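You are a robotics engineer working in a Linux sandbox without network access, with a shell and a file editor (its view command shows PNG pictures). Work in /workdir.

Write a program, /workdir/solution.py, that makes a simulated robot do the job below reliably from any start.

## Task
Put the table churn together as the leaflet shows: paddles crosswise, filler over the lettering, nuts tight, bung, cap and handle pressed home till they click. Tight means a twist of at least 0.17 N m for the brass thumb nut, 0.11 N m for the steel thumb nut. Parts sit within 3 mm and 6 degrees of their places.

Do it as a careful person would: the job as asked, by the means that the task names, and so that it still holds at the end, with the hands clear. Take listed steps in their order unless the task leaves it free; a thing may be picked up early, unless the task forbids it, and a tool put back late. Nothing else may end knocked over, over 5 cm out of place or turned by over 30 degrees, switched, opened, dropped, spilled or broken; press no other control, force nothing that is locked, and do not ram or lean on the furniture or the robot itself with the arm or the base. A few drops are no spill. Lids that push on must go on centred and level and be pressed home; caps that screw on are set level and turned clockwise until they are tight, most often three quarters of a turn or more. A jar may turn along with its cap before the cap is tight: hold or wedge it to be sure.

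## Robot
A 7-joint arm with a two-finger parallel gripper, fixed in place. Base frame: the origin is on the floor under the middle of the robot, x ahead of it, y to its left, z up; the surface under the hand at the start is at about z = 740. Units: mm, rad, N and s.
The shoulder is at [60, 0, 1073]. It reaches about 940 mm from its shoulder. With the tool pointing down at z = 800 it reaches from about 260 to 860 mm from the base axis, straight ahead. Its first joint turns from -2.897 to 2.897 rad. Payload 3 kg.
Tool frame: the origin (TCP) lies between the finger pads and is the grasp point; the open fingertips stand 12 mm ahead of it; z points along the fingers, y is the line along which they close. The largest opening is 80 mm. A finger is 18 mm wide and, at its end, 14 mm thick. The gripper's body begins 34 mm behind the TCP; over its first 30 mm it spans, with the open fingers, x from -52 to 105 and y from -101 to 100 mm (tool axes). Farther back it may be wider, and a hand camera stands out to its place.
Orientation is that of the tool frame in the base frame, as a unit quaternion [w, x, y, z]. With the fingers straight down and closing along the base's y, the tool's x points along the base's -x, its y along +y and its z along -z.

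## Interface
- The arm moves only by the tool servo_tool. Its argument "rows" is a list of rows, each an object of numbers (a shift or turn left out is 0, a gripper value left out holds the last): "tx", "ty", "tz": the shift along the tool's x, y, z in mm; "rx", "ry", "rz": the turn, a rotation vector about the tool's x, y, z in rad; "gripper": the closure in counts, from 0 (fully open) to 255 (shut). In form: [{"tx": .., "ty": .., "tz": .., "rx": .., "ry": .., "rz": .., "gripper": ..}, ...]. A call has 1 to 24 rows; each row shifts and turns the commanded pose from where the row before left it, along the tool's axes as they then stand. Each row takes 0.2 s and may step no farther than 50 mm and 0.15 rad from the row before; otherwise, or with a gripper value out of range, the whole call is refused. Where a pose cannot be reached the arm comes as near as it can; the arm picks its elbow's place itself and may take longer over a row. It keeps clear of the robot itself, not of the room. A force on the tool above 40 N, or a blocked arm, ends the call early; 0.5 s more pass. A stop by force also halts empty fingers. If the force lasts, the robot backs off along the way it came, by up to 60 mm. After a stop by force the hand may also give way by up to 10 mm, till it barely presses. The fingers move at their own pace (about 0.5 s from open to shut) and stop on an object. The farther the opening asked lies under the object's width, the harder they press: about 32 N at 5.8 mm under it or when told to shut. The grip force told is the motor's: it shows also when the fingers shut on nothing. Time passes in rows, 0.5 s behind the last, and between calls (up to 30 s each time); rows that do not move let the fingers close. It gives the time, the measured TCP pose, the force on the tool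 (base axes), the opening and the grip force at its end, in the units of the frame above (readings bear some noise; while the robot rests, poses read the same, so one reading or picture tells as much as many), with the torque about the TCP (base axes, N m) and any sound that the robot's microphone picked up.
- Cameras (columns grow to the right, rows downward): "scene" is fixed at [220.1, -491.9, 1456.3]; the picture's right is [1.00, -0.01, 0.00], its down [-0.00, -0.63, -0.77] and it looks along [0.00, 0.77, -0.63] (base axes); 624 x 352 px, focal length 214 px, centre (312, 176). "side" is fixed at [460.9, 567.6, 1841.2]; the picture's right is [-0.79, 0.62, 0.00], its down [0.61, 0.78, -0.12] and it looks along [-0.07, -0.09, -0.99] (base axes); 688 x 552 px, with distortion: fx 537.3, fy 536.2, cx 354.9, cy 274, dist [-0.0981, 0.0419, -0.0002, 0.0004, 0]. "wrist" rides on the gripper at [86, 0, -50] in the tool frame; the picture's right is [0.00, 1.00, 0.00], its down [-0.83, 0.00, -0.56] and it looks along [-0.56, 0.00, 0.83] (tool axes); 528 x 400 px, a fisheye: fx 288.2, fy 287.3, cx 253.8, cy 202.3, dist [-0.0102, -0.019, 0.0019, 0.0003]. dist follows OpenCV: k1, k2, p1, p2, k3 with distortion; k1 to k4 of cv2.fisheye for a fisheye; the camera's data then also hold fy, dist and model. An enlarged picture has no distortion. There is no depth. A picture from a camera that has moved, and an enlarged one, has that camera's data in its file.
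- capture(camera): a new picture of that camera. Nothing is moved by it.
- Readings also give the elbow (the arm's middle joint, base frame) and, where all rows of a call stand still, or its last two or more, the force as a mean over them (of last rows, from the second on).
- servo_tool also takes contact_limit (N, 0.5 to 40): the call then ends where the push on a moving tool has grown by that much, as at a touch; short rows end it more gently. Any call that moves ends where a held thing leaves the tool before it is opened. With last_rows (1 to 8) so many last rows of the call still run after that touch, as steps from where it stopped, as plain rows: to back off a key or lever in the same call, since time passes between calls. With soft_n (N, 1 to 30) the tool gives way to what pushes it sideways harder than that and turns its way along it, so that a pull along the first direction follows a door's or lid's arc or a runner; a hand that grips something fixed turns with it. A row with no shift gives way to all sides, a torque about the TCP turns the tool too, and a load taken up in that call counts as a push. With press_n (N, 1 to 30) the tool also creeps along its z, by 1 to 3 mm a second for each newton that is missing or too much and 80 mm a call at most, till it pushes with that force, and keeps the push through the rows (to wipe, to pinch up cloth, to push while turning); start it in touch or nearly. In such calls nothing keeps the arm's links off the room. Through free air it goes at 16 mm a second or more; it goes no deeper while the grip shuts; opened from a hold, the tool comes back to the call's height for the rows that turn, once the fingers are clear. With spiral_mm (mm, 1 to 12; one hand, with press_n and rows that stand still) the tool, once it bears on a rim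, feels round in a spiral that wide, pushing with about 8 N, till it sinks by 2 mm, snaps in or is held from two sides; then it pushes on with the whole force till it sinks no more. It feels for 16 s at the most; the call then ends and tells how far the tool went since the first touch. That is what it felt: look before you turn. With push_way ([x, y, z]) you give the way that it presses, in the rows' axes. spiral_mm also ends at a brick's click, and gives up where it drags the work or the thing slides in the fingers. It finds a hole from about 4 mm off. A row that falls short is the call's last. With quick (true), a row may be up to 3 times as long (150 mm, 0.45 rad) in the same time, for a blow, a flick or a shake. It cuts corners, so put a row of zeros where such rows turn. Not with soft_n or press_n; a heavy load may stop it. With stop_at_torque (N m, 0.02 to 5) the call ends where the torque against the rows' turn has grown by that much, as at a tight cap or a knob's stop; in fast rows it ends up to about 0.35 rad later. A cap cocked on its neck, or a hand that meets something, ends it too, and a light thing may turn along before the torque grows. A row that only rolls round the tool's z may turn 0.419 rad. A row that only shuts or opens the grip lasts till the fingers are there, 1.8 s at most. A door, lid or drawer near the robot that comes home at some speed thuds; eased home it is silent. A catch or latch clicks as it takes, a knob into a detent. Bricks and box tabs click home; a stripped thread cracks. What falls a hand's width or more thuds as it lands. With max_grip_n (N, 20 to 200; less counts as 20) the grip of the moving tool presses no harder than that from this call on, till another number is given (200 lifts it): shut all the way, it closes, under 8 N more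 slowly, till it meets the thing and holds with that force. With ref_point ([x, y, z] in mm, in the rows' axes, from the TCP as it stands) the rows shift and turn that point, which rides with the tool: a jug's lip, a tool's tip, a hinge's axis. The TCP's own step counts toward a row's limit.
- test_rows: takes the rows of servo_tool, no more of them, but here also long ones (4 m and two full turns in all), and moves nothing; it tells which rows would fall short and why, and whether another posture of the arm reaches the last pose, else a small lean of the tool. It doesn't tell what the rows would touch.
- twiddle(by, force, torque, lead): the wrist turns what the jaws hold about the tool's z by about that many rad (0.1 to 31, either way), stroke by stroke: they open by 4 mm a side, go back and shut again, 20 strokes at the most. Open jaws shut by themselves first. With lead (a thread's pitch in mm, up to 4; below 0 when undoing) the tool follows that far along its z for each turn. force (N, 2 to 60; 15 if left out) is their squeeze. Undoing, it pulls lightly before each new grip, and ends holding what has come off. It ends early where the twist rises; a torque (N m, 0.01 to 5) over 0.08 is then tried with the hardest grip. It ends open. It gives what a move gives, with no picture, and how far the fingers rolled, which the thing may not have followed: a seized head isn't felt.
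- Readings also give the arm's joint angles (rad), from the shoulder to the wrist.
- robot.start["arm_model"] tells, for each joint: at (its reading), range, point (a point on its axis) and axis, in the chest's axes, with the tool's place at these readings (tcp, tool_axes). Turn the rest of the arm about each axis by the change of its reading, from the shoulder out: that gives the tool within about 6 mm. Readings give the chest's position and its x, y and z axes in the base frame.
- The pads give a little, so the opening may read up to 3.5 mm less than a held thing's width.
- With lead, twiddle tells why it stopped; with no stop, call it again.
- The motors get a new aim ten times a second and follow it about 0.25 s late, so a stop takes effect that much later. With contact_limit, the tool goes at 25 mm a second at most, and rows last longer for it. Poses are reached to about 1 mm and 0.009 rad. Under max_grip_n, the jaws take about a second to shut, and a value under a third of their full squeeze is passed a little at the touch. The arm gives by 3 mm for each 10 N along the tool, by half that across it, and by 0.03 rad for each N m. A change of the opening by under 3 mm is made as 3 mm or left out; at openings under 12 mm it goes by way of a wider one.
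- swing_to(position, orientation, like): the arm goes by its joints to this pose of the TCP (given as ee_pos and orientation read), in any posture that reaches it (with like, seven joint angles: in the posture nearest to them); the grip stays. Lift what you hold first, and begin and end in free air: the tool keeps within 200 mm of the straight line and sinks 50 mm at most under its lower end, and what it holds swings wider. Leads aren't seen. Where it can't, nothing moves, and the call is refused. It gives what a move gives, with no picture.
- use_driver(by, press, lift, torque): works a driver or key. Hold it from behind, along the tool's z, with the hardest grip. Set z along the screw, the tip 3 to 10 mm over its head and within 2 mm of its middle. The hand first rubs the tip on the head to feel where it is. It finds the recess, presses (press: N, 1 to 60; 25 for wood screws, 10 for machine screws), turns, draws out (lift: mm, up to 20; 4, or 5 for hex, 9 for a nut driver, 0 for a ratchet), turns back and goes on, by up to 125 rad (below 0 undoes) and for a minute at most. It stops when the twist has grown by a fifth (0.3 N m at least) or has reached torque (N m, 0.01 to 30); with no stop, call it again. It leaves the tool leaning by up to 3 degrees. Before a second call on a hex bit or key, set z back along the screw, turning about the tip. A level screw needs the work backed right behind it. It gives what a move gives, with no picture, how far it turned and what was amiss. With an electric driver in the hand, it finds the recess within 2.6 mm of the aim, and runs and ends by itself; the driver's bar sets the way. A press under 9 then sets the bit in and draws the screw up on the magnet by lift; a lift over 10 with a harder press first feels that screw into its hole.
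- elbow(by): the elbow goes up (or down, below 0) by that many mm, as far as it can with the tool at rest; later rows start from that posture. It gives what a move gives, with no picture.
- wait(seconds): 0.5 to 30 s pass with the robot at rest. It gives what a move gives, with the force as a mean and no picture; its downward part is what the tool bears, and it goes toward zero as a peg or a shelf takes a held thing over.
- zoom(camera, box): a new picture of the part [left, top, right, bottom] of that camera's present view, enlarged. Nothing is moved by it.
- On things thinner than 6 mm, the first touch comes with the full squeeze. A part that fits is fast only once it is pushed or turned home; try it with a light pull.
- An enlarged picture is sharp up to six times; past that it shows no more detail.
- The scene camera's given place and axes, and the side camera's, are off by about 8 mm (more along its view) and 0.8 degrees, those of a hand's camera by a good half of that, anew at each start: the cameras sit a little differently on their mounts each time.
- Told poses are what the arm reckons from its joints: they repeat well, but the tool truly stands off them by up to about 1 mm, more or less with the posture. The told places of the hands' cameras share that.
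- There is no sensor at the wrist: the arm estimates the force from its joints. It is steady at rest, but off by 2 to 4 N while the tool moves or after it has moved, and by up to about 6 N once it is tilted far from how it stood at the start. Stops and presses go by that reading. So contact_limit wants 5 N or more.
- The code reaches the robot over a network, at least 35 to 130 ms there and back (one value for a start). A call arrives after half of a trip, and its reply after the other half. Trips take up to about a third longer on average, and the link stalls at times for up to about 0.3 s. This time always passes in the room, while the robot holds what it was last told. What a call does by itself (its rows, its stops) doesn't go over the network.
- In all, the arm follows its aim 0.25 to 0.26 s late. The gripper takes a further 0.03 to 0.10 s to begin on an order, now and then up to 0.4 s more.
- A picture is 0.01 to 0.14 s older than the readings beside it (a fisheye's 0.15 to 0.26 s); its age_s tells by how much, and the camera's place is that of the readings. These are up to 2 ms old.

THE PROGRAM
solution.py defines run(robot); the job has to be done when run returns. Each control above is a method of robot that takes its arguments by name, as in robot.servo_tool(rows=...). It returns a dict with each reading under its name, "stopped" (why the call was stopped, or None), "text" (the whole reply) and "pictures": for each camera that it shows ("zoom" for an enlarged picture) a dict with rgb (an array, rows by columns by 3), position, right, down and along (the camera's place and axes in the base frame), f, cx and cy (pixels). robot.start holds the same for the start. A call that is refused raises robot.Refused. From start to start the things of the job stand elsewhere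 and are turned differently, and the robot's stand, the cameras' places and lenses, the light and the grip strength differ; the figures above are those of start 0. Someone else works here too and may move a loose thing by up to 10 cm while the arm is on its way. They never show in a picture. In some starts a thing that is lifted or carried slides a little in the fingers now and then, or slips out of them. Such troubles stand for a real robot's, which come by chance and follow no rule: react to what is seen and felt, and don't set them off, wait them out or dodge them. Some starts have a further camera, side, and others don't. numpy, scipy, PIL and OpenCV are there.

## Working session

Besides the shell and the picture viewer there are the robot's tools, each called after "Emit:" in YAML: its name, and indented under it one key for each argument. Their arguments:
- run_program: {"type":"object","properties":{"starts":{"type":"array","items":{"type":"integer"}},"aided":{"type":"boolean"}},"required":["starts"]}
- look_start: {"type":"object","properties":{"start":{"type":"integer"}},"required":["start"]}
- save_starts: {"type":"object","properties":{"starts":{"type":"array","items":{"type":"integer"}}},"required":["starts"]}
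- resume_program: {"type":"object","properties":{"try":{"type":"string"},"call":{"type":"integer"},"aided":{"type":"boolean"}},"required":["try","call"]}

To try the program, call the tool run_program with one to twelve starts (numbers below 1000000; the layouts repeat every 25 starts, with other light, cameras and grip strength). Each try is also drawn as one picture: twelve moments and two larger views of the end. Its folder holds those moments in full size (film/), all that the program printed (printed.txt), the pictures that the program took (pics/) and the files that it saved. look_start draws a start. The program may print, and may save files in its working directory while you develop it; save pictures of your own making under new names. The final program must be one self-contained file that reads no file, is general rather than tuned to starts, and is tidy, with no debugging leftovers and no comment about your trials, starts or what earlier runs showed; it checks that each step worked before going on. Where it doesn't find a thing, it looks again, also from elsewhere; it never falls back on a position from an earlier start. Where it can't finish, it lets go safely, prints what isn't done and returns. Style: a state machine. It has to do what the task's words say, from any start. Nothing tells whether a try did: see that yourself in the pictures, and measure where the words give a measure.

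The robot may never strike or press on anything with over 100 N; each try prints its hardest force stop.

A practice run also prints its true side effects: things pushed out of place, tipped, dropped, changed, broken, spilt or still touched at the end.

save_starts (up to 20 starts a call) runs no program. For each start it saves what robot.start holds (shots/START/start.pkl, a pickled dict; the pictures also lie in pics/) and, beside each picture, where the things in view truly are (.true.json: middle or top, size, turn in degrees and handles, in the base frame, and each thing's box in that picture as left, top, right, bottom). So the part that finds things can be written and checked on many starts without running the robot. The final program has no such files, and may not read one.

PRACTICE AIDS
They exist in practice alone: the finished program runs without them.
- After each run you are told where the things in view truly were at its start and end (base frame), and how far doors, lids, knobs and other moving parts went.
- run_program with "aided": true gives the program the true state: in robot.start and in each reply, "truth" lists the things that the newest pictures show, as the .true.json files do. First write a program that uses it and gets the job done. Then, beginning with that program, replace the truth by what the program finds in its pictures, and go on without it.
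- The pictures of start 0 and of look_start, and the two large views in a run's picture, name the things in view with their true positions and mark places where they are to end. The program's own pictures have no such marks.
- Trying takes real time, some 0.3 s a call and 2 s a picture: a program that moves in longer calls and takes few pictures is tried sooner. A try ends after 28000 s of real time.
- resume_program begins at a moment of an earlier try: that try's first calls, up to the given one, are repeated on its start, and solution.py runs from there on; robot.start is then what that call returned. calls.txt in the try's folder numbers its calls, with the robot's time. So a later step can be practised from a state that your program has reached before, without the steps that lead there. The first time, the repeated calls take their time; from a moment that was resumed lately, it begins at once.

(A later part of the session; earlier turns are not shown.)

View /workdir/runs/055_start124/film.png

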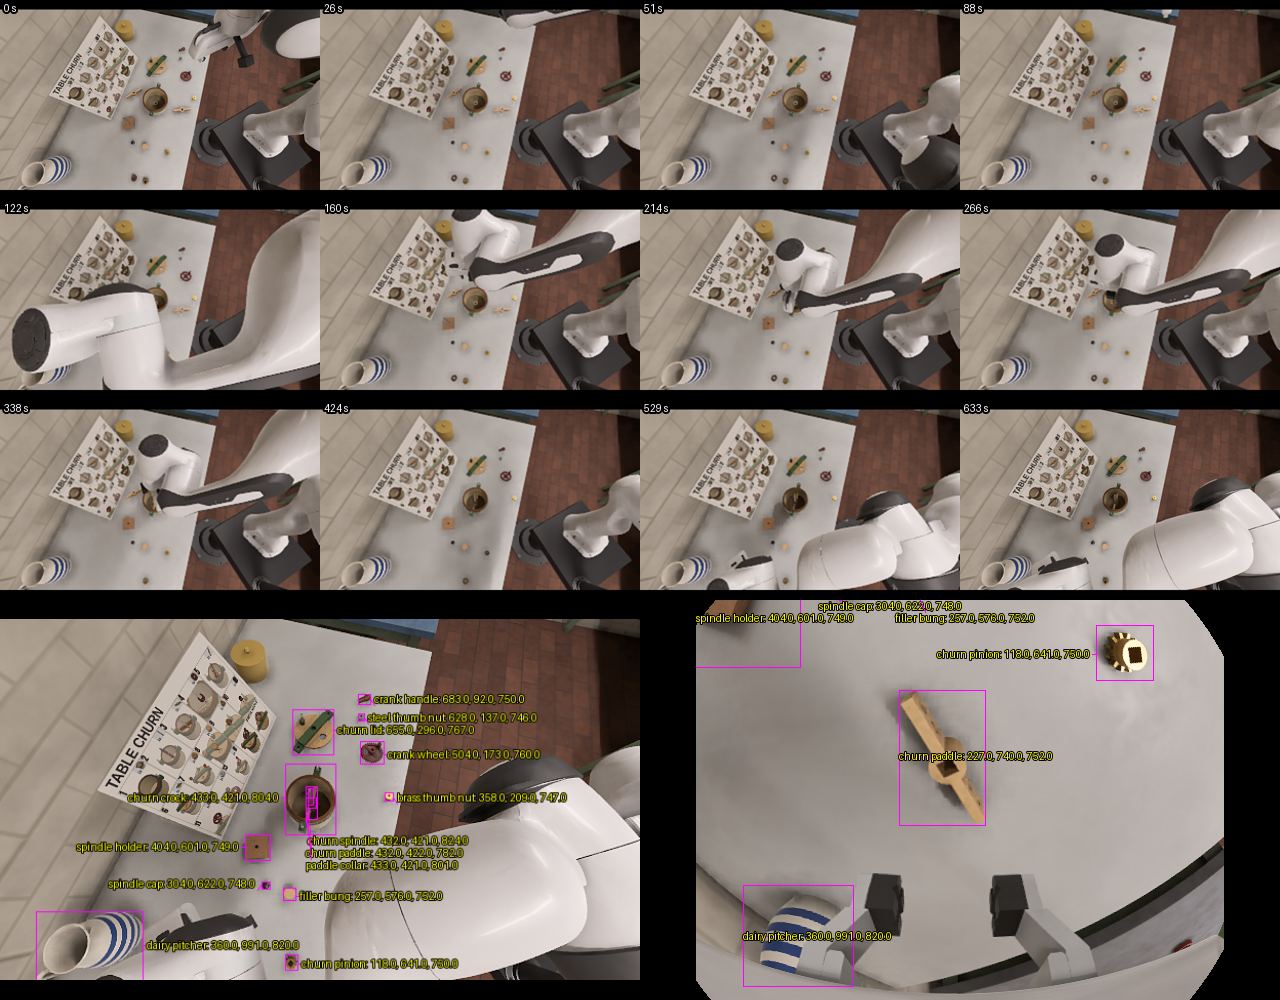

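```bash
cd /workdir; sed -n 620,690p solution.py; sed -n 1209,1490p solution.py
```

```text
def bearing(point):
    return np.arctan2(point[1] - SHOULDER[1], point[0] - SHOULDER[0])


def distance_out(point):
    return np.hypot(point[0] - SHOULDER[0], point[1] - SHOULDER[1])


def place_at(angle, distance, z=TABLE):
    return SHOULDER * (1, 1, 0) + distance * heading(angle) + z * Z


def pointing_down(place, yaw, lean=0.0):
    """A tool pose; at yaw = bearing the camera is on the robot's side, and a lean lowers it."""
    return standing(place, yaw) @ turn(Y, -lean) @ DOWN


def arm_points(tool):
    """Flange, wrist and elbow with the elbow up, and the way along which the forearm turns."""
    along = tool[:3, 2]
    flange = tool[:3, 3] - 207 * along
    out = heading(bearing(flange))
    wrist = flange - 88 * unit(np.cross(along, np.cross(Z, out)))
    span = np.linalg.norm(wrist - SHOULDER)
    slope = np.arcsin((wrist[2] - SHOULDER[2]) / span)
    slope -= np.arccos(min(1, (span ** 2 + FOREARM ** 2 - UPPER_ARM ** 2) / (2 * span * FOREARM)))
    elbow = wrist - FOREARM * (np.cos(slope) * out + np.sin(slope) * Z)
    return flange, wrist, elbow, np.cos(slope - 0.21) * out + np.sin(slope - 0.21) * Z


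def stretch(tool):
    return np.linalg.norm(arm_points(tool)[1] - SHOULDER)


def to_polar(tool):
    """Bearing, distance, height, twist about the vertical and the two tilts of a tool pose."""
    place = tool[:3, 3]
    axes = (turn(Z, -bearing(place)) @ tool @ DOWN)[:3, :3]
    tilt = unit(np.cross(Z, axes[:, 2])) * tilt_of(axes)
    twist = wrapped(yaw_of(rotation(-tilt) @ axes) - np.mean(TWIST_RANGE)) + np.mean(TWIST_RANGE)
    return np.array([bearing(place), distance_out(place), place[2], twist, *tilt[:2]])


def from_polar(polar):
    angle, distance, z, twist, *tilt = polar
    return standing(place_at(angle, distance, z), angle) @ pose(axes=rotation([*tilt, 0])) @ turn(Z, twist) @ DOWN


def wrist_hinge(tool):
    """The wrist's bend, as a sine that is 0 where it is straight, and the axis about which it bends."""
    flange, _, _, forearm = arm_points(tool)
    side, hinge = heading(bearing(flange) + QUARTER), np.cross(forearm, tool[:3, 2])
    return hinge @ side, unit(hinge + max(0, 0.05 - hinge @ side) * side)


def arm_links(tool):
    """Ends and radius of the capsules that enclose wrist and forearm, which bulges out along the wrist's hinge."""
    flange, wrist, elbow, _ = arm_points(tool)
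    bulge = wrist + 85 * wrist_hinge(tool)[1]
    return (apply(tool, -150 * Z), flange, 55), (flange, wrist, 65), (wrist, elbow, 75), (wrist, bulge, 64), (bulge, elbow, 55)


def wrist_angles(tool):
    """The wrist's bend and how much of its roll is left either way."""
    (bend, hinge), twist = wrist_hinge(tool), to_polar(tool)[3]
    roll = twist + wrapped(np.arctan2(-tool[:3, 0] @ hinge, tool[:3, 1] @ hinge) - twist)
    return bend, min(min(roll, twist) - TWIST_RANGE[0], TWIST_RANGE[1] - max(roll, twist))


def in_reach(tool, limit=FULL_STRETCH, least=(-0.35, 0.0)):
PLAY = 9.0      # how much wider than a part the fingers open
HOVER = 45.0
ATTEMPTS = 10   # at one step
UPRIGHT = 0.25  # the tilt up to which a part counts as standing
LAST_TURNS = 1.2            # that a nut makes under a torque limit
LIGHT, SNUG = 0.08, 0.12    # twists on a nut that runs freely, and on one that just clamps


def backed_off(tool, distance):
    return shifted(tool, -distance * tool[:3, 2])


@dataclass
class Grasp:
    tool: np.ndarray
    width: float
    cost: float


def awkwardness(tool):
    return (4 * abs(to_polar(tool)[3] - 0.4) + 0.4 * max(0, stretch(tool) - 670) + 30 * tilt_of(tool @ DOWN) ** 2
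            + 25 * max(0, 0.25 - wrist_angles(tool)[0]))


def top_grips(kind, frame):
    """The tool poses that take a standing part from straight above."""
    return [frame @ turn(Z, a) @ pose((-kind.grip[0], 0, kind.grip[1])) @ DOWN for a in around(kind.grip_turns)]


def pinchings(kind, frame):
    """Grasps in reach with the fingers closing level on enough of the part, and the hand clear of the table."""
    upright = tilt_of(frame) < UPRIGHT
    for pinch in kind.pinches:
        face = apply(frame, pinch.points())
        across = np.cross(Z, frame[:3, 2]) if pinch.axis is None else frame[:3, :3] @ pinch.axis
        if abs(across[2]) > 0.72:
            continue
        play, floor = (spaced(-pinch.play, pinch.play, 0.17), pinch.floor) if upright else ([0], 0)
        yaws = [np.arctan2(across[1], across[0]) + side * QUARTER + a for side in (-1, 1) for a in play]
        ways = product(around(36) if np.linalg.norm(across) < 0.2 else yaws, spaced(-0.96, 0.96, 0.08), (3,) if upright else (3, 9))
        for yaw, lean, short in ways:
            centred = backed_off(pointing_down(face.mean(0), yaw, lean), short)
            shoulder = TABLE + floor + TIPS * np.cos(lean) + 9 * abs(np.sin(lean))
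            centred[2, 3] += max(0, 2.1 - height_over_table(centred, OPEN), floor and 3 + shoulder - centred[2, 3])
            if not in_reach(centred):
                continue
            cost = awkwardness(centred) + 3 * short
            for aside in (0, -3, 3, -6, 6) if not upright else (0, -5, 5) if abs(lean) < 0.2 else (0,):
                tool = shifted(centred, aside * heading(yaw))
                x, _, z = apply(inverse(tool), face).T
                on_pads = face[(abs(x) < 8.5) & (abs(z - 3) < 8)]
                if len(on_pads) and (hold := np.linalg.norm(np.ptp(on_pads, axis=0))) > 4.5:
                    yield Grasp(tool, pinch.width, cost + 5 * max(0, 10 - hold) + abs(aside))


def righted(kind, frame, closing):
    """The poses nearer to upright that a turn about the fingers' closing axis gives, with their costs."""
    def raised(way, short=0.0):
        angle = np.arctan2(np.cross(way, Z) @ closing, way[2])
        return pose(axes=rotation((angle - np.sign(angle) * min(short, abs(angle))) * closing)) @ frame, 200 * short

    axis = frame[:3, 2]
    if kind is SPINDLE:
        return []
    if abs(axis @ closing) > 0.7:
        return [raised(side * frame[:3, 0]) for side in (-1, 1) if kind is PADDLE and abs(frame[2, 0]) < 0.7]
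    if axis[2] < -0.6:
        return [raised(side * np.cross(closing, axis), short) for side in (-1, 1) for short in (0, 0.12, 0.24)]
    return [raised(axis, short) for short in ((0, 0.08, 0.16) if kind is HANDLE else (0, 0.1, 0.2, 0.3))]


def settled(kind, frame):
    """The pose that a part takes when it is let go on the table."""
    tilt, middle = tilt_of(frame), pose(apply(frame, kind.shape.middle))
    pitch = min([0, *[pitch for pitch, _ in kind.falls]], key=lambda pitch: abs(pitch - tilt))
    return on_table(kind, middle @ turn(unit(np.cross(Z, frame[:3, 2])), pitch - tilt) @ inverse(middle) @ frame)


def room_between(points, cloud):
    return cKDTree(cloud).query(points)[0].min()


def within_reach(crock):
    """Whether the upright hand gets to all seats of a churn that stands in that pose."""
    ends = apply(crock, [(-STUD_X, 0, 0), (STUD_X, 0, 0), (0, -POST_Y, 0), (0, POST_Y, 0)])
    return all(370 < distance_out(end) < 786 for end in ends)


def carry(things, change):
    for thing in things:
        thing.frame = rigid(change @ thing.frame)


def level_with(nut, start):
    """The start of a stroke, raised for a nut that is still over its seat."""
    return shifted(start, 0.8 * np.clip(nut.slack, 0, 2) * Z)


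def box_round(point, half):
    return point + half * np.array([(a, b, c) for a in (-1, 1) for b in (-1, 1) for c in (-1, 1)])


def outline(shape, frame, margin):
    points = apply(frame, shape.cloud)
    return np.vstack([points + sign * margin * way for way in (X, Y) for sign in (-1, 1)])


class Job:
    def __init__(self, robot):
        self.arm = Arm(robot)
        self.things = []
        self.scenery = np.zeros((0, 3))
        self.table = self.white = self.pads = None
        self.index = 0          # of the step in hand
        self.part = None        # the thing that this step mounts
        self.held = None        # its pose in the tool frame while it is gripped
        self.grasp = self.landing = None
        self.attempts = self.moves = self.surveys = 0
        self.calibrated = False

    def run(self, state=State.SURVEY):
        while state is not State.END:
            try:
                state = getattr(self, state.name.lower())()
            except Trouble as trouble:
                print(f'{self.step.name}: {trouble}')
                state = State.RECOVER

    # ------------------------------------------------------------ what is known

    @property
    def step(self):
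        return STEPS[min(self.index, len(STEPS) - 1)]

    def first(self, kind):
        return next(t for t in self.things if t.kind is kind)

    def on_churn(self, kind):
        return next((t for t in self.things if t.mounted and t.kind is kind), None)

    def churn(self):
        return [t for t in self.things if t.mounted]

    def on_spindle(self):
        return [t for t in self.churn() if t.kind in (SPINDLE, PADDLE, COLLAR, PINION, CAP)]

    def threaded(self):
        """The spindle, if the step's part goes on it: it passes between the fingers and is no obstacle."""
        return [self.on_churn(SPINDLE)] if self.step.base is SPINDLE else []

    def resting(self, *without):
        return [t for t in self.things if t not in without and (self.held is None or t is not self.part)]

    def cloud(self, *without):
        return np.vstack([self.scenery, *[t.cloud for t in self.resting(*without)]])

    def in_the_way(self, thing):
        """The other things near enough to hide some of this one."""
        return [(t.kind.shape, t.frame) for t in self.resting(thing) if np.linalg.norm(t.place - thing.place) < 250]

    # ------------------------------------------------------------ choosing poses

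    def load(self):
        return None if self.held is None else apply(self.held, self.part.kind.shape.cloud)

    def go(self, goal):
        self.arm.travel(goal, self.cloud(), self.load())

    def ranked(self, tools, width, cloud, rise=HOVER, least=2.5):
        """The grasps that the hand can reach and leave backward without touching anything, best first."""
        grasps = []
        for tool in tools:
            if in_reach(tool) and clearance(tool, width + PLAY, cloud) >= least and in_reach(backed_off(tool, rise)):
                room = min(clearance(backed_off(tool, back), width + PLAY, cloud) for back in spaced(0, rise, 25))
                if room >= least:
                    grasps.append(Grasp(tool, width, awkwardness(tool) + 3 * max(0, 12 - room)))
        return sorted(grasps, key=lambda grasp: grasp.cost)

    def seats(self):
        """The poses in which the step's part may sit on the churn."""
        step = self.step
        base = self.on_churn(step.base).frame
        seat = base @ pose(step.seat)
        if step.kind is PADDLE:
            first = self.on_churn(PADDLE)
            along = yaw_of(first.frame) + QUARTER if first else yaw_of(self.on_churn(CROCK).frame)
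            seat = seat @ turn(Z, QUARTER * round((along - yaw_of(base)) / QUARTER))
        if step.kind is WHEEL:
            return [seat @ turn(Z, a - QUARTER) for a in (0.45, 0.6)]
        return [seat @ turn(Z, a) for a in around(step.kind.symmetry or 24)]

    def mounting_poses(self, held, least=0.5):
        step = self.step
        tools = [standing(seat[:3, 3] + step.proud * Z, yaw_of(seat)) @ inverse(held) for seat in self.seats()]
        return self.ranked(tools, step.kind.width, self.cloud(self.part, *self.threaded()), step.entry - step.seat[2] - step.proud + 10, least)

    def is_free(self, grasp, cloud):
        return bool(self.ranked([grasp.tool], grasp.width, cloud, 25))

    def direct_grasp(self, frame):
        """The best grasp of the part in that pose that also serves to mount it, if there is one."""
        kind, cloud, grasps = self.part.kind, self.cloud(self.part, *self.threaded()), []
        if tilt_of(frame) < UPRIGHT:
            for lean in (0, -0.25, 0.25) if kind is SPINDLE else (0,):
                grasps += self.ranked([tool @ turn(Y, lean) for tool in top_grips(kind, frame)], kind.width, cloud)
        elif kind is SPINDLE:
            grasps = [g for g in pinchings(kind, frame) if g.tool[:3, 2] @ frame[:3, 2] < -0.6 and self.is_free(g, cloud)]
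            grasps.sort(key=lambda grasp: grasp.cost + 100 * grasp.tool[:3, 2] @ frame[:3, 2])
        return next((grasp for grasp in grasps if self.mounting_poses(inverse(grasp.tool) @ frame, 1.5)), None)

    def free_spots(self):
        """Places in easy reach where the part may be set down, the roomiest first."""
        shape, ring = self.part.kind.shape, np.array([heading(a) for a in around(16)])
        size = np.linalg.norm(shape.cloud - shape.middle, axis=1).max()
        spots = np.array([place_at(a, r) for a in spaced(-1.3, 2.1, 0.05) for r in spaced(440, 760, 20)])
        spots = spots[~self.table.cover(spots[:, None] + max(65, 0.8 * size) * ring).any(1)]
        rooms = cKDTree(self.cloud(self.part)[:, :2]).query(spots[:, :2])[0] - size
        costs = [abs(distance_out(spot) - 590) + 0.3 * np.linalg.norm(spot - self.part.place) for spot in spots]
        chosen = []
        for spot in spots[np.argsort(costs - 5 * np.minimum(rooms, 80) - 10 * np.minimum(rooms, 0))]:
            if len(chosen) < 10 and all(np.linalg.norm(spot - other) > 40 for other in chosen):
                chosen.append(spot)
        return chosen

    def landings(self, attitude, held, width, spots):
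        """Poses on the table in which the hand can leave a part that it holds in that attitude."""
        kind, cloud = self.part.kind, self.cloud(self.part)
        centred = on_table(kind, shifted(attitude, -apply(attitude, kind.shape.middle)))
        for spot in spots:
            tools = [standing((*spot[:2], 3), a) @ centred @ inverse(held) for a in around(16)]
            tools = [tool for tool in tools if in_reach(tool, least=(0.1, 0.1))]
            ends = (shifted(end.tool @ held, -3 * Z) for end in self.ranked(tools, width, cloud, 25))
            yield from islice((end for end in ends if room_between(apply(end, kind.shape.cloud), cloud) > 10), 0, 8, 2)

    def set_downs(self, frame, spots, right_it):
        """Grasps of the part in that pose, each with a pose on the table to which it brings the part."""
        kind, options, attitudes = self.part.kind, [], {}
        for grasp in pinchings(kind, frame):
            closing, held = tuple(grasp.tool[:3, 1].round(6)), inverse(frame) @ grasp.tool
            if closing not in attitudes:
                choices = righted(kind, frame, np.array(closing)) if right_it else [(frame, 0)]
                attitudes[closing] = [(on_table(kind, attitude), cost) for attitude, cost in choices]
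            for attitude, cost in attitudes[closing]:
                tool = attitude @ held
                if tool[2, 2] < -0.5 and height_over_table(tool, OPEN) > -1:
                    options.append((cost + grasp.cost + 30 * tilt_of(tool @ DOWN) ** 2, grasp, attitude))
        options.sort(key=lambda option: option[0])
        cloud = np.vstack([self.cloud(self.part), apply(frame, kind.shape.cloud)])
        for _, grasp, attitude in islice((option for option in options if self.is_free(option[1], cloud)), 6):
            for end in islice(self.landings(attitude, inverse(grasp.tool) @ frame, grasp.width, spots), 12):
                yield grasp, end

    def plan_restaging(self):
        """A grasp and a new pose on the table, from which the part can be mounted or righted further."""
        if self.part.kind is SPINDLE and tilt_of(self.part.frame) < 0.5:
            return None
        spots = self.free_spots()
        for right_it in [True] * int(tilt_of(self.part.frame) > UPRIGHT) + [False]:
            for grasp, end in islice(self.set_downs(self.part.frame, spots, right_it), 24):
                rest = settled(self.part.kind, end)
                if self.direct_grasp(rest) or tilt_of(rest) > 0.5 and next(self.set_downs(rest, spots[:3], True), None):
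                    return grasp, end
        return None

    def lug_grasps(self):
        """The free grasps on the churn's two lugs, by which it can be slid over the table."""
        width, height = (26, LID_SEAT + TIPS + 1) if self.on_churn(LID) else (17.6, RIM + 2)
        crock = self.on_churn(CROCK).frame
        tools = [crock @ standing((side * (STUD_X + 1), 0, height), a) @ DOWN for side in (-1, 1) for a in (0, np.pi)]
        return self.ranked(tools, width, self.cloud())

    def plan_shift(self):
        """A grasp on a lug and the shortest slide that brings the churn into reach and makes room for the part."""
        churn, crock, grasps = self.churn(), self.on_churn(CROCK), self.lug_grasps()
        cloud, inward = self.cloud(*churn), bearing(crock.place) + np.pi
        for length, angle in product((20, 35, 47, 70, 100, 140), sorted(wrapped(around(16)), key=abs)):
            shift, body = length * heading(inward + angle), crock.cloud
            if (not within_reach(shifted(crock.frame, shift)) or self.table.cover(body + 1.3 * shift).mean() > 0.05
                    or min(room_between(body + share * shift, cloud) for share in (0.5, 1)) < 9):
                continue
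            carry(churn, pose(shift))
            free = [g for g in grasps if self.ranked([shifted(g.tool, shift)], g.width, self.cloud())]
```

```bash
cd /workdir; sed -n 1490,1925p solution.py
```

```text
            free = [g for g in grasps if self.ranked([shifted(g.tool, shift)], g.width, self.cloud())]
            helps = free and (self.direct_grasp(self.part.frame) or self.plan_restaging())
            carry(churn, pose(-shift))
            if helps:
                return free[0], shift
        raise Trouble('there is no way to take the part and mount it')

    def look_at(self, points, distance, yaw, slant, others=()):
        """A picture of the points from the free place nearest to that yaw and slant, if possible past the others."""
        arm, cloud, centre = self.arm, self.cloud(), (points.min(0) + points.max(0)) / 2
        wishes = sorted(((abs(wrapped(a)) + 2 * abs(s - slant), yaw + a, s) for a in around(24) for s in (0.1, 0.35, 0.6, 0.9)))
        for blinds, (_, *angles) in product((others, ()), wishes):
            tool = arm.viewpoint(centre, distance, *angles)
            eye = (tool @ arm.mount)[:3, 3]
            if (in_reach(tool, EASY_STRETCH, (0.15, 0.5)) and clearance(tool, arm.opening, cloud, self.load()) > 20 and not any(
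                    shape.hides(apply(inverse(frame), centre[None]), apply(inverse(frame), eye), 8)[0] for shape, frame in blinds)):
                self.go(tool)
                return arm.look(points, None if self.held is None else (self.part.kind.shape, self.held))
        raise Trouble('there is no place to look from')

    # ------------------------------------------------------------ taking stock

    def sweep(self, shift):
        """Wide pictures from straight above: a near ring all round, then a far ring over the table."""
        arm, views = self.arm, []

        def stand(distance, angle):
            return arm.viewpoint(place_at(angle, distance), 400, angle + QUARTER, 0.05)

        def ring(distance, angles):
            for angle in sorted(angles, reverse=bool(bearing(arm.tool[:3, 3]) > np.mean(angles))):
                self.go(stand(distance, angle))
                views.append(arm.look())

        arm.grip(OPEN)
        arm.unwind()
        ring(570, np.linspace(-0.9, 1.8, 6) + shift)
        self.white = table_white(views)
        table = TableMap(views, self.white)
        ring(760, [a for a in spaced(-1.2, 2.0, 0.4) + shift if table.cover(box_round(place_at(a, 650), 60)).mean() < 0.6])
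        return views

    def missing(self):
        kinds = [CROCK, HOLDER] + [step.kind for step in STEPS]
        for thing in self.things:
            kinds.remove(thing.kind)
        return kinds

    def identify(self, patches, kinds=None):
        """Looks closely at each patch and shares the kinds out among them: by default all that are missing but the spindle."""
        kinds = kinds or [kind for kind in self.missing() if kind is not SPINDLE]
        known = [(t.kind.shape, t.frame) for t in self.things]
        frames, scores = {}, np.zeros((len(patches), len(kinds)))
        for row, patch in enumerate(patches):
            area, centre = len(patch) * TableMap.CELL ** 2, patch.mean(0)
            fitting = [kind for kind in dict.fromkeys(kinds) if 0.55 * kind.area - 200 < area < 4 * kind.area + 1500 * self.surveys ** 2]
            if fitting:
                size = max(12 + np.abs(patch - centre).max(), 105 * (SPINDLE in kinds))
                points = box_round(centre + 0.4 * size * Z, np.array([1, 1, 0.5]) * size)
                view = self.look_at(points, 380, bearing(centre) + 0.8, 0.35, known)
            for kind in fitting:
                frame, score = recognise(view, kind, patch, self.white, known, self.surveys > 1)
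                if self.surveys > 1 and 0.3 < score < 0.6:
                    frame, score = self.confirm(view, kind, frame, known)
                frames[row, kind], scores[row, [k is kind for k in kinds]] = frame, score
        for row, column in zip(*linear_sum_assignment(scores ** 2, maximize=True)):
            if scores[row, column] > 0.36:
                self.things.append(Thing(kinds[column], frames[row, kinds[column]], kinds[column] is CROCK))
                self.table.explain(self.things[-1])

    def confirm(self, view, kind, frame, known):
        """Fits a doubtful find anew in a closer view from another side; unless that bears it out well, it counts for nothing."""
        closer = self.look_at(outline(kind.shape, frame, 25), 340, yaw_of(view.tool @ DOWN) - QUARTER, 0.35, known)
        frame, agreed = locate_part([closer], kind, [frame, on_table(kind, frame)], 5, freedom(kind, frame), known)
        return frame, (agreed > SURE + 0.05) * agreed * tint_match(closer, kind, frame, self.white)

    def find_spindle(self):
        """Looks for the spindle in its holder, in its bearing and then on the table."""
        holder, crock = self.first(HOLDER), self.on_churn(CROCK)
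        for spindle in (Thing(SPINDLE, shifted(holder.frame, HOLDER_FLOOR * Z)), Thing(SPINDLE, shifted(crock.frame, FOOT * Z), True)):
            self.things.append(spindle)
            if not self.calibrated:
                return
            points, yaw = outline(SPINDLE.shape, spindle.frame, 35), bearing(spindle.place) + 0.8 * self.attempts
            if self.measure_spindle(spindle, [self.look_at(points, 270, yaw + a, 0.35) for a in (0, 1.0)]):
                self.part = spindle
                return
            self.things.remove(spindle)
        self.identify(self.table.patches() + self.table.patches(at_edges=True), [SPINDLE])

    def follow_churn(self):
        """Measures the churn in a picture from above and gives that; if it has been moved, it is first sought from farther up."""
        def seen(half, distance, reach, swing):
            top, yaw = self.on_churn(CROCK).place + RIM * Z, yaw_of(self.arm.tool @ DOWN) + 0.8 * self.attempts
            view = self.look_at(box_round(top, np.array([half, half, 12])), distance, yaw, 0.1)
            return self.measure_churn([view], reach, swing) and view

        view = seen(90, 250, 12, 0.2) or seen(200, 400, 130, QUARTER) and seen(90, 250, 12, 0.2)
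        if not view:
            raise Trouble('the churn is not found')
        return view

    # ------------------------------------------------------------ measuring

    def measure_loose(self, thing, views, reach=7.0):
        """Fits a thing that lies near where it was last seen; of several views, the last is the nearest."""
        kind, others = thing.kind, self.in_the_way(thing)
        if kind is SPINDLE and tilt_of(thing.frame) < 0.5:
            return self.measure_spindle(thing, views)
        spread, middle = freedom(kind, thing.frame), standing(apply(thing.frame, kind.shape.middle), 0)
        starts = [middle @ turn(Z, a) @ inverse(middle) @ thing.frame for a in (spaced(-0.28, 0.28, 0.04) if spread[5] > FIXED else [0])]
        frame, agreed = locate_part(views, kind, starts, reach, spread, others)
        if agreed < SURE and len(views) > 1:
            frame, agreed = locate_part(views[-1:], kind, [frame], 4, spread, others)
        if agreed >= SURE:
            thing.frame = frame
        return agreed >= SURE

    def measure_spindle(self, spindle, views):
        """Fits the spindle, which leans and turns about its foot in holder or bearing."""
        stand, floor = (self.on_churn(CROCK), FOOT) if spindle.mounted else (self.first(HOLDER), HOLDER_FLOOR)
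        if not spindle.mounted and not self.measure_loose(stand, views):
            return False
        upright = standing((*stand.place[:2], TABLE + floor), yaw_of(spindle.frame))
        foot = pose(apply(upright, 12 * Z))
        shape, others = SPINDLE.shape, self.in_the_way(spindle)
        frame, agreed = upright, 0.0
        for play in (0.025,) if self.on_churn(LID) else (0.06, 0.14):
            if agreed < SURE + 0.08:
                leans = spaced(-1.2 * play, 1.2 * play, max(0.012, play / 8))
                starts = [foot @ pose(axes=rotation((a, b, 0))) @ inverse(foot) @ spun(upright, c)
                          for a in leans for b in leans for c in SPINDLE.turns(24)]
                found = locate(views, shape, starts, 1.0, (0.5, 0.5, 0.5, play, play, 1.0), others, count=5, pivot=foot)
                frame, agreed = max((frame, agreed), found, key=lambda item: item[1])
        if agreed >= SURE:
            frame = frame @ turn(Z, -QUARTER * round(yaw_of(inverse(spindle.frame) @ frame) / QUARTER))
            carry(self.on_spindle() if spindle.mounted else [spindle], frame @ inverse(spindle.frame))
        return agreed >= SURE

    def measure_wheel(self, views):
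        """Fits the wheel, which turns on its post."""
        wheel = self.on_churn(WHEEL)
        starts = [spun(wheel.frame, a) for a in around(60)]
        frame, agreed = locate_part(views, WHEEL, starts, 1.0, (0.6, 0.6, 0.6, 0.01, 0.01, 1.0), self.in_the_way(wheel))
        if agreed >= SURE:
            wheel.frame = frame
        return agreed >= SURE

    def measure_lean(self, view):
        """Fits the cap in a picture from above, and gives its way back to the lid's middle."""
        cap, middle = self.on_churn(CAP), self.on_churn(LID).place[:2]
        start = pose((*middle, cap.place[2]))
        frame, agreed = locate([view], CAP.shape, [start], 9, (FREE, FREE, 0.5, 0.001, 0.001, FIXED), self.in_the_way(cap))
        cap.frame = pose((*frame[:2, 3], cap.place[2])) if agreed >= SURE else start
        return start[:3, 3] - cap.place

    def measure_held(self):
        """Fits the part between the fingers."""
        kind, tool = self.part.kind, self.arm.tool
        view = self.arm.look(outline(kind.shape, tool @ self.held, 5))
        tool = view.tool
        prior = tool @ self.held
        starts = [tool @ turn(Y, a) @ self.held for a in (0, -0.06, 0.06, -0.14, 0.14)]
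        spin = 0.1 if kind.symmetry else FIXED
        frame, agreed = locate([view], kind.shape, starts, 5.0, (0.6, 0.6, 1.0, 0.015, 0.05, spin), (),
                               (tool[:3, 1], tool[:3, 2]), pivot=tool, prior=prior)
        if agreed >= SURE:
            self.held = inverse(tool) @ frame
        return agreed >= SURE

    def measure_churn(self, views, reach=6.0, swing=0.08):
        """Fits the churn by its lid or crock and moves all that is mounted along with it."""
        body = self.on_churn(LID) or self.on_churn(CROCK)
        place = (*body.place[:2], TABLE + LID_SEAT * (body.kind is LID))
        starts = [standing(place, yaw_of(body.frame) + a) for a in spaced(-swing, swing, 0.04)]
        frame, agreed = locate(views, body.kind.shape, starts, reach, (FREE, FREE, 0.5, 0.001, 0.001, 1.0), self.in_the_way(body))
        if agreed >= SURE:
            carry(self.churn(), frame @ inverse(body.frame))
        return agreed >= SURE

    # ------------------------------------------------------------ states

    def survey(self):
        """Maps the table and finds each thing that is not known or no longer where it was."""
        views = self.sweep(0.13 * (self.surveys % 3))
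        self.surveys += 1
        if not self.calibrated:
            self.pads = pad_view(views)
            calibrate_on_pads(self.pads)
        self.table = TableMap(views, self.white)
        if self.on_churn(CROCK):
            self.follow_churn()
        gone = [t for t in self.things if not t.mounted and self.table.cover(t.cloud).mean() < 0.6]
        self.things = [t for t in self.things if t not in gone]
        for thing in self.things:
            self.table.explain(thing)
        self.identify([patch for patch in self.table.patches()[::-1] if len(patch) > 1000])
        self.identify(self.table.patches() + [footprint(t) for t in gone if not self.table.cover(t.cloud).any()])
        self.identify(self.table.patches(at_edges=True)[::-1])
        self.scenery = self.table.scenery()
        if self.missing() == [SPINDLE]:
            self.find_spindle()
        if self.missing():
            raise Trouble(f'not found: {", ".join(kind.name for kind in self.missing())}')
        if not self.calibrated:
            return State.STUDY_CROCK
        return State.SECURE if self.part in self.churn() else State.FIND

    def study_crock(self):
        """Calibrates the camera on the fingers and the crock, and finds the side with the lettering."""
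        arm, crock = self.arm, self.on_churn(CROCK)
        near = yaw_of(crock.frame) + QUARTER
        near += np.pi * (abs(wrapped(near - bearing(crock.place))) > QUARTER)
        points = outline(CROCK.shape, crock.frame, 8)
        views = [self.look_at(points, 255, near + a, slant) for a, slant in ((0, 0.9), (1.9, 0.6), (-1.9, 0.1))]
        starts = [spun(crock.frame, a) for a in np.linspace(-0.1, 0.1, 5)]
        frame, _ = locate(views[-1:], CROCK.shape, starts, 14, others=self.in_the_way(crock))
        crock.frame, agreed = calibrate(views, self.pads, CROCK.shape, frame)
        if agreed < SURE:
            raise Trouble('the crock is not where it was seen')
        sides = [crock.frame, spun(crock.frame, np.pi)]
        blue = [max([share for view in views if (share := lettering(view, side, self.in_the_way(crock))) is not None],
                    default=None) for side in sides]
        if blue == [None, None]:
            raise Trouble("the crock's sides are not seen")
        crock.frame = sides[np.argmax([0.03 if share is None else share for share in blue])]
        self.calibrated = True
        return State.NEXT_STEP

    def next_step(self):
        if self.index == len(STEPS):
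            return State.FINISH
        self.attempts, self.moves, self.part = 0, 0, None
        return State.FIND

    def find(self):
        """Chooses the part, and how to take it: at once, after setting it down anew or after sliding the churn."""
        self.part = min((t for t in self.things if t.kind is self.step.kind and not t.mounted), key=lambda t: distance_out(t.place))
        self.moves += 1
        if self.moves > 16:
            print(f'{self.step.name}: the part does not come to stand well')
            return State.FINISH
        if not within_reach(self.on_churn(CROCK).frame):
            return State.SHIFT_CHURN
        self.grasp = self.direct_grasp(self.part.frame)
        if self.grasp:
            return State.PICK
        self.grasp, self.landing = self.plan_restaging() or (None, None)
        return State.RESTAGE if self.grasp else State.SHIFT_CHURN

    def close_on(self, grasp):
        """Moves in along the fingers and shuts them."""
        arm = self.arm
        arm.move(backed_off(grasp.tool, 25), rest=1)
        arm.move(grasp.tool, speed=8)
        reached = arm.tool
        arm.grip(0)
        if not -4 < arm.opening - grasp.width < 1.5:
            raise Trouble(f'the fingers closed to {arm.opening} mm')
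        return reached

    def shift_churn(self):
        """Slides the churn by a lug."""
        arm = self.arm
        self.follow_churn()
        self.grasp, shift = self.plan_shift()
        arm.grip(self.grasp.width + PLAY)
        self.go(backed_off(self.grasp.tool, HOVER))
        self.close_on(self.grasp)
        arm.move(shifted(arm.tool, shift), speed=4)
        carry(self.churn(), pose(shift))
        arm.grip(self.grasp.width + PLAY)
        arm.move(backed_off(arm.tool, HOVER), speed=10, rest=0)
        self.follow_churn()
        return State.FIND

    def take(self):
        """Measures the part, a lying one from above too, and grips and lifts it, unless it lies the other way round."""
        part, arm, grasp, before = self.part, self.arm, self.grasp, self.part.frame
        points = outline(part.kind.shape, before, 35 if part.kind is SPINDLE else 10)
        arm.grip(grasp.width + PLAY)
        views = [self.look_at(points, 300, yaw_of(grasp.tool @ DOWN), 0.1, self.in_the_way(part))] if tilt_of(before) > 0.5 else []
        self.go(shifted(backed_off(grasp.tool, 25), (HOVER - 25) * Z))
        if not self.measure_loose(part, [*views, arm.look(points)]):
            raise Trouble('the part is not where it was seen')
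        if gap(before, part.frame)[1] > 1:
            return False
        tool = part.frame @ inverse(before) @ grasp.tool
        if part.kind is not SPINDLE or tilt_of(before) > 0.5:
            tool = spun(pose((*tool[:2, 3], grasp.tool[2, 3]), grasp.tool[:3, :3]), yaw_of(part.frame @ inverse(before)))
        self.held = inverse(self.close_on(Grasp(tool, grasp.width, 0))) @ part.frame
        self.lift()
        return True

    def at_churn(self):
        """Whether the held part is on the churn or just over it."""
        offset = (self.arm.tool @ self.held)[:3, 3] - self.on_churn(CROCK).place
        return np.hypot(*offset[:2]) < 95 and offset[2] < FOOT + SPINDLE_LENGTH

    def churn_stands(self):
        """Whether one picture from where the hand is shows the churn standing on the table."""
        points = box_round(self.on_churn(CROCK).place + RIM * Z, np.array([70, 70, 20]))
        return self.measure_churn([self.arm.look(points, (self.part.kind.shape, self.held))])

    def lift(self):
        """Lifts the held part a little; one that sticks or brings the churn along is left where it was."""
        arm, part, start, at_churn = self.arm, self.part, self.arm.tool, self.at_churn()
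        way = (start @ self.held)[:3, 2] if tilt_of(start @ self.held) < UPRIGHT else Z
        watched = at_churn and self.churn_stands()
        if arm.feel(shifted(start, 30 * way), 12, 3) or watched and not self.churn_stands():
            arm.feel(start, 28, 1.5)
            self.let_go()
            if at_churn:
                self.note_mounted(part.frame)
            raise Trouble('the part is stuck')

    def put_down(self, end):
        """Sets the held part on the table in that pose and backs off."""
        arm, part = self.arm, self.part
        self.go(shifted(end @ inverse(self.held), 30 * Z))
        if self.measure_held() and part.kind.symmetry == 0:
            end = end @ turn(Z, yaw_of(inverse(end) @ arm.tool @ self.held))
        tool = end @ inverse(self.held)
        arm.move(shifted(tool, max(8, 5 - height_over_table(tool, arm.opening)) * Z), speed=10)
        arm.feel(shifted(tool, -6 * Z), 5)
        arm.move(shifted(arm.tool, 1.2 * Z), rest=2)
        self.let_go()
        part.frame = settled(part.kind, part.frame)
        arm.move(backed_off(arm.tool, 25), speed=8, rest=0)
        arm.move(shifted(arm.tool, 30 * Z), rest=0)

    def put_back(self):
        """Sets the held part down as it was taken up, on a free spot."""
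        end = next(self.landings(self.part.frame, self.held, self.grasp.width, self.free_spots()[self.attempts % 4:]), None)
        if end is None:
            raise Trouble('there is no room to set the part down')
        self.put_down(end)

    def lower_here(self):
        """Lets go of the held part where it first touches on its way straight down."""
        self.arm.feel(shifted(self.arm.tool, -height_over_table(self.arm.tool, OPEN) * Z), 5, 2)
        self.let_go()

    def restage(self):
        """Sets the part down again, nearer to upright or in easier reach."""
        if self.take():
            self.put_down(self.landing)
        return State.FIND

    def pick(self):
        return State.MOUNT if self.take() else State.FIND

    def sight(self, tool):
        """Measures the held part and its seat from both sides of the pose from which it will go on."""
        step, arm, views = self.step, self.arm, []
        base = self.on_churn(step.base)
        peg = apply(base.frame, (*step.seat[:2], step.entry))
        body = self.on_churn(LID) or self.on_churn(CROCK)
        height = peg[2] + 18 - (tool @ self.held)[2, 3]
        if step.kind is SPINDLE:
            height += 95
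        back, aside = (75, 50) if step.kind is LID else (0, 30)
        stands = [shifted(tool, height * Z + tool[:3, :3] @ (-back, side * aside, 0)) for side in (-1, 1)]
        stands.sort(key=lambda stand: gap(stand, arm.tool)[0])
        for stand in stands:
            while clearance(stand, arm.opening, self.cloud(), self.load()) < 13:
                stand = shifted(stand, 5 * Z)
            self.go(drawn_in(stand, FULL_STRETCH))
            if views and not self.measure_held():
                raise Trouble('the part is not seen between the fingers')
            top = apply(body.frame, (0, 0, RIM if body.kind is CROCK else BAR_TOP))
            views.append(arm.look(np.vstack([box_round(peg, 22), box_round(top, (50, 50, 5))]), (step.kind.shape, self.held)))
        if not self.measure_churn(views):
            raise Trouble('the churn is not where it was seen')
        if step.base is SPINDLE and not self.measure_spindle(base, views):
            raise Trouble('the spindle is not seen')
        if step.kind is LID:
            self.measure_spindle(self.on_churn(SPINDLE), views)
        if step.base is WHEEL and not self.measure_wheel(views):
            raise Trouble('the wheel is not seen')
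        return views

    def way_in(self, views):
        """The part's poses from just over its peg or hole to where the fingers leave it."""
        step, now, spindle = self.step, self.arm.tool @ self.held, self.on_churn(SPINDLE)
        seat = min(self.seats(), key=lambda frame: gap(frame, now)[1])
        seat = standing(seat[:3, 3], yaw_of(seat if step.kind.symmetry else now))
        rise = (step.entry - step.seat[2]) * Z
        if step.kind is BRASS_NUT:
            lid = [(LID.shape, self.on_churn(LID).frame)]
            seat = shifted(fit(views, STUD, shifted(seat, rise), (0.6, 0.6, FIXED, FIXED, FIXED, FIXED), lid)[0], -rise)
        first, last = shifted(seat, rise + 3 * Z), shifted(seat, step.proud * Z)
        if step.base is SPINDLE or step.kind is LID:
            first[:2, 3] = apply(spindle.frame, SPINDLE_LENGTH * Z)[:2]
            last[:2, 3] = (self.on_churn(LID) or self.on_churn(CROCK)).place[:2]
        if spindle is None or self.on_churn(LID):
            return [first, last]
        return [first, shifted(first, -13 * Z), pose((*last[:2, 3], first[2, 3] - 13), last[:3, :3]), last]

    def insert(self, last):
        """Feels down to that pose; where the hand bears too high, it pushes harder and then feels round for the hole."""
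        arm, slides, firmly = self.arm, self.step.finish is Finish.SLIDE, False
        for _ in range(10 if self.step.kind is WHEEL else 6):
            arm.feel(shifted(last, (0 if slides else -7) * Z), 13 if firmly else 7)
            proud = arm.tool[2, 3] - last[2, 3]
            if proud < -4 and not arm.clicks:
                raise Trouble('the part does not bear on its seat')
            if proud < 3:
                return
            if self.step.kind is WHEEL and proud < 10:
                last, firmly = spun(last, 0.035), False
                arm.move(spun(shifted(arm.tool, 4 * Z), 0.035), speed=3)
                continue
            if firmly:
                arm.call('servo_tool', rows=[{}] * 3, press_n=8.0, spiral_mm=4.0, push_way=(-arm.tool[2, :3]).tolist())
                if arm.tool[2, 3] - last[2, 3] < 3:
                    return
                last = pose((*arm.tool[:2, 3], last[2, 3]), last[:3, :3])
            firmly = not firmly
        raise Trouble('the part does not go on')

    def mount(self):
        """Puts the part on its peg or into its hole; a leaning spindle is caught by its tip and drawn upright first."""
        step, arm = self.step, self.arm
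        tools = self.mounting_poses(self.held)
        if not tools:
            raise Trouble('the seat is out of reach')
        way = self.way_in(self.sight(tools[0].tool))
        first, *between, last = (frame @ inverse(self.held) for frame in way)
        arm.move(shifted(first, max(arm.tool[2, 3] - first[2, 3], 10) * Z), rest=1)
        arm.move(shifted(first, 6 * Z), speed=12)
        arm.move(first, speed=4)
        if any(arm.feel(tool) for tool in between):
            raise Trouble("the part misses the spindle's tip")
        arm.clicks = 0
        self.insert(last)
```

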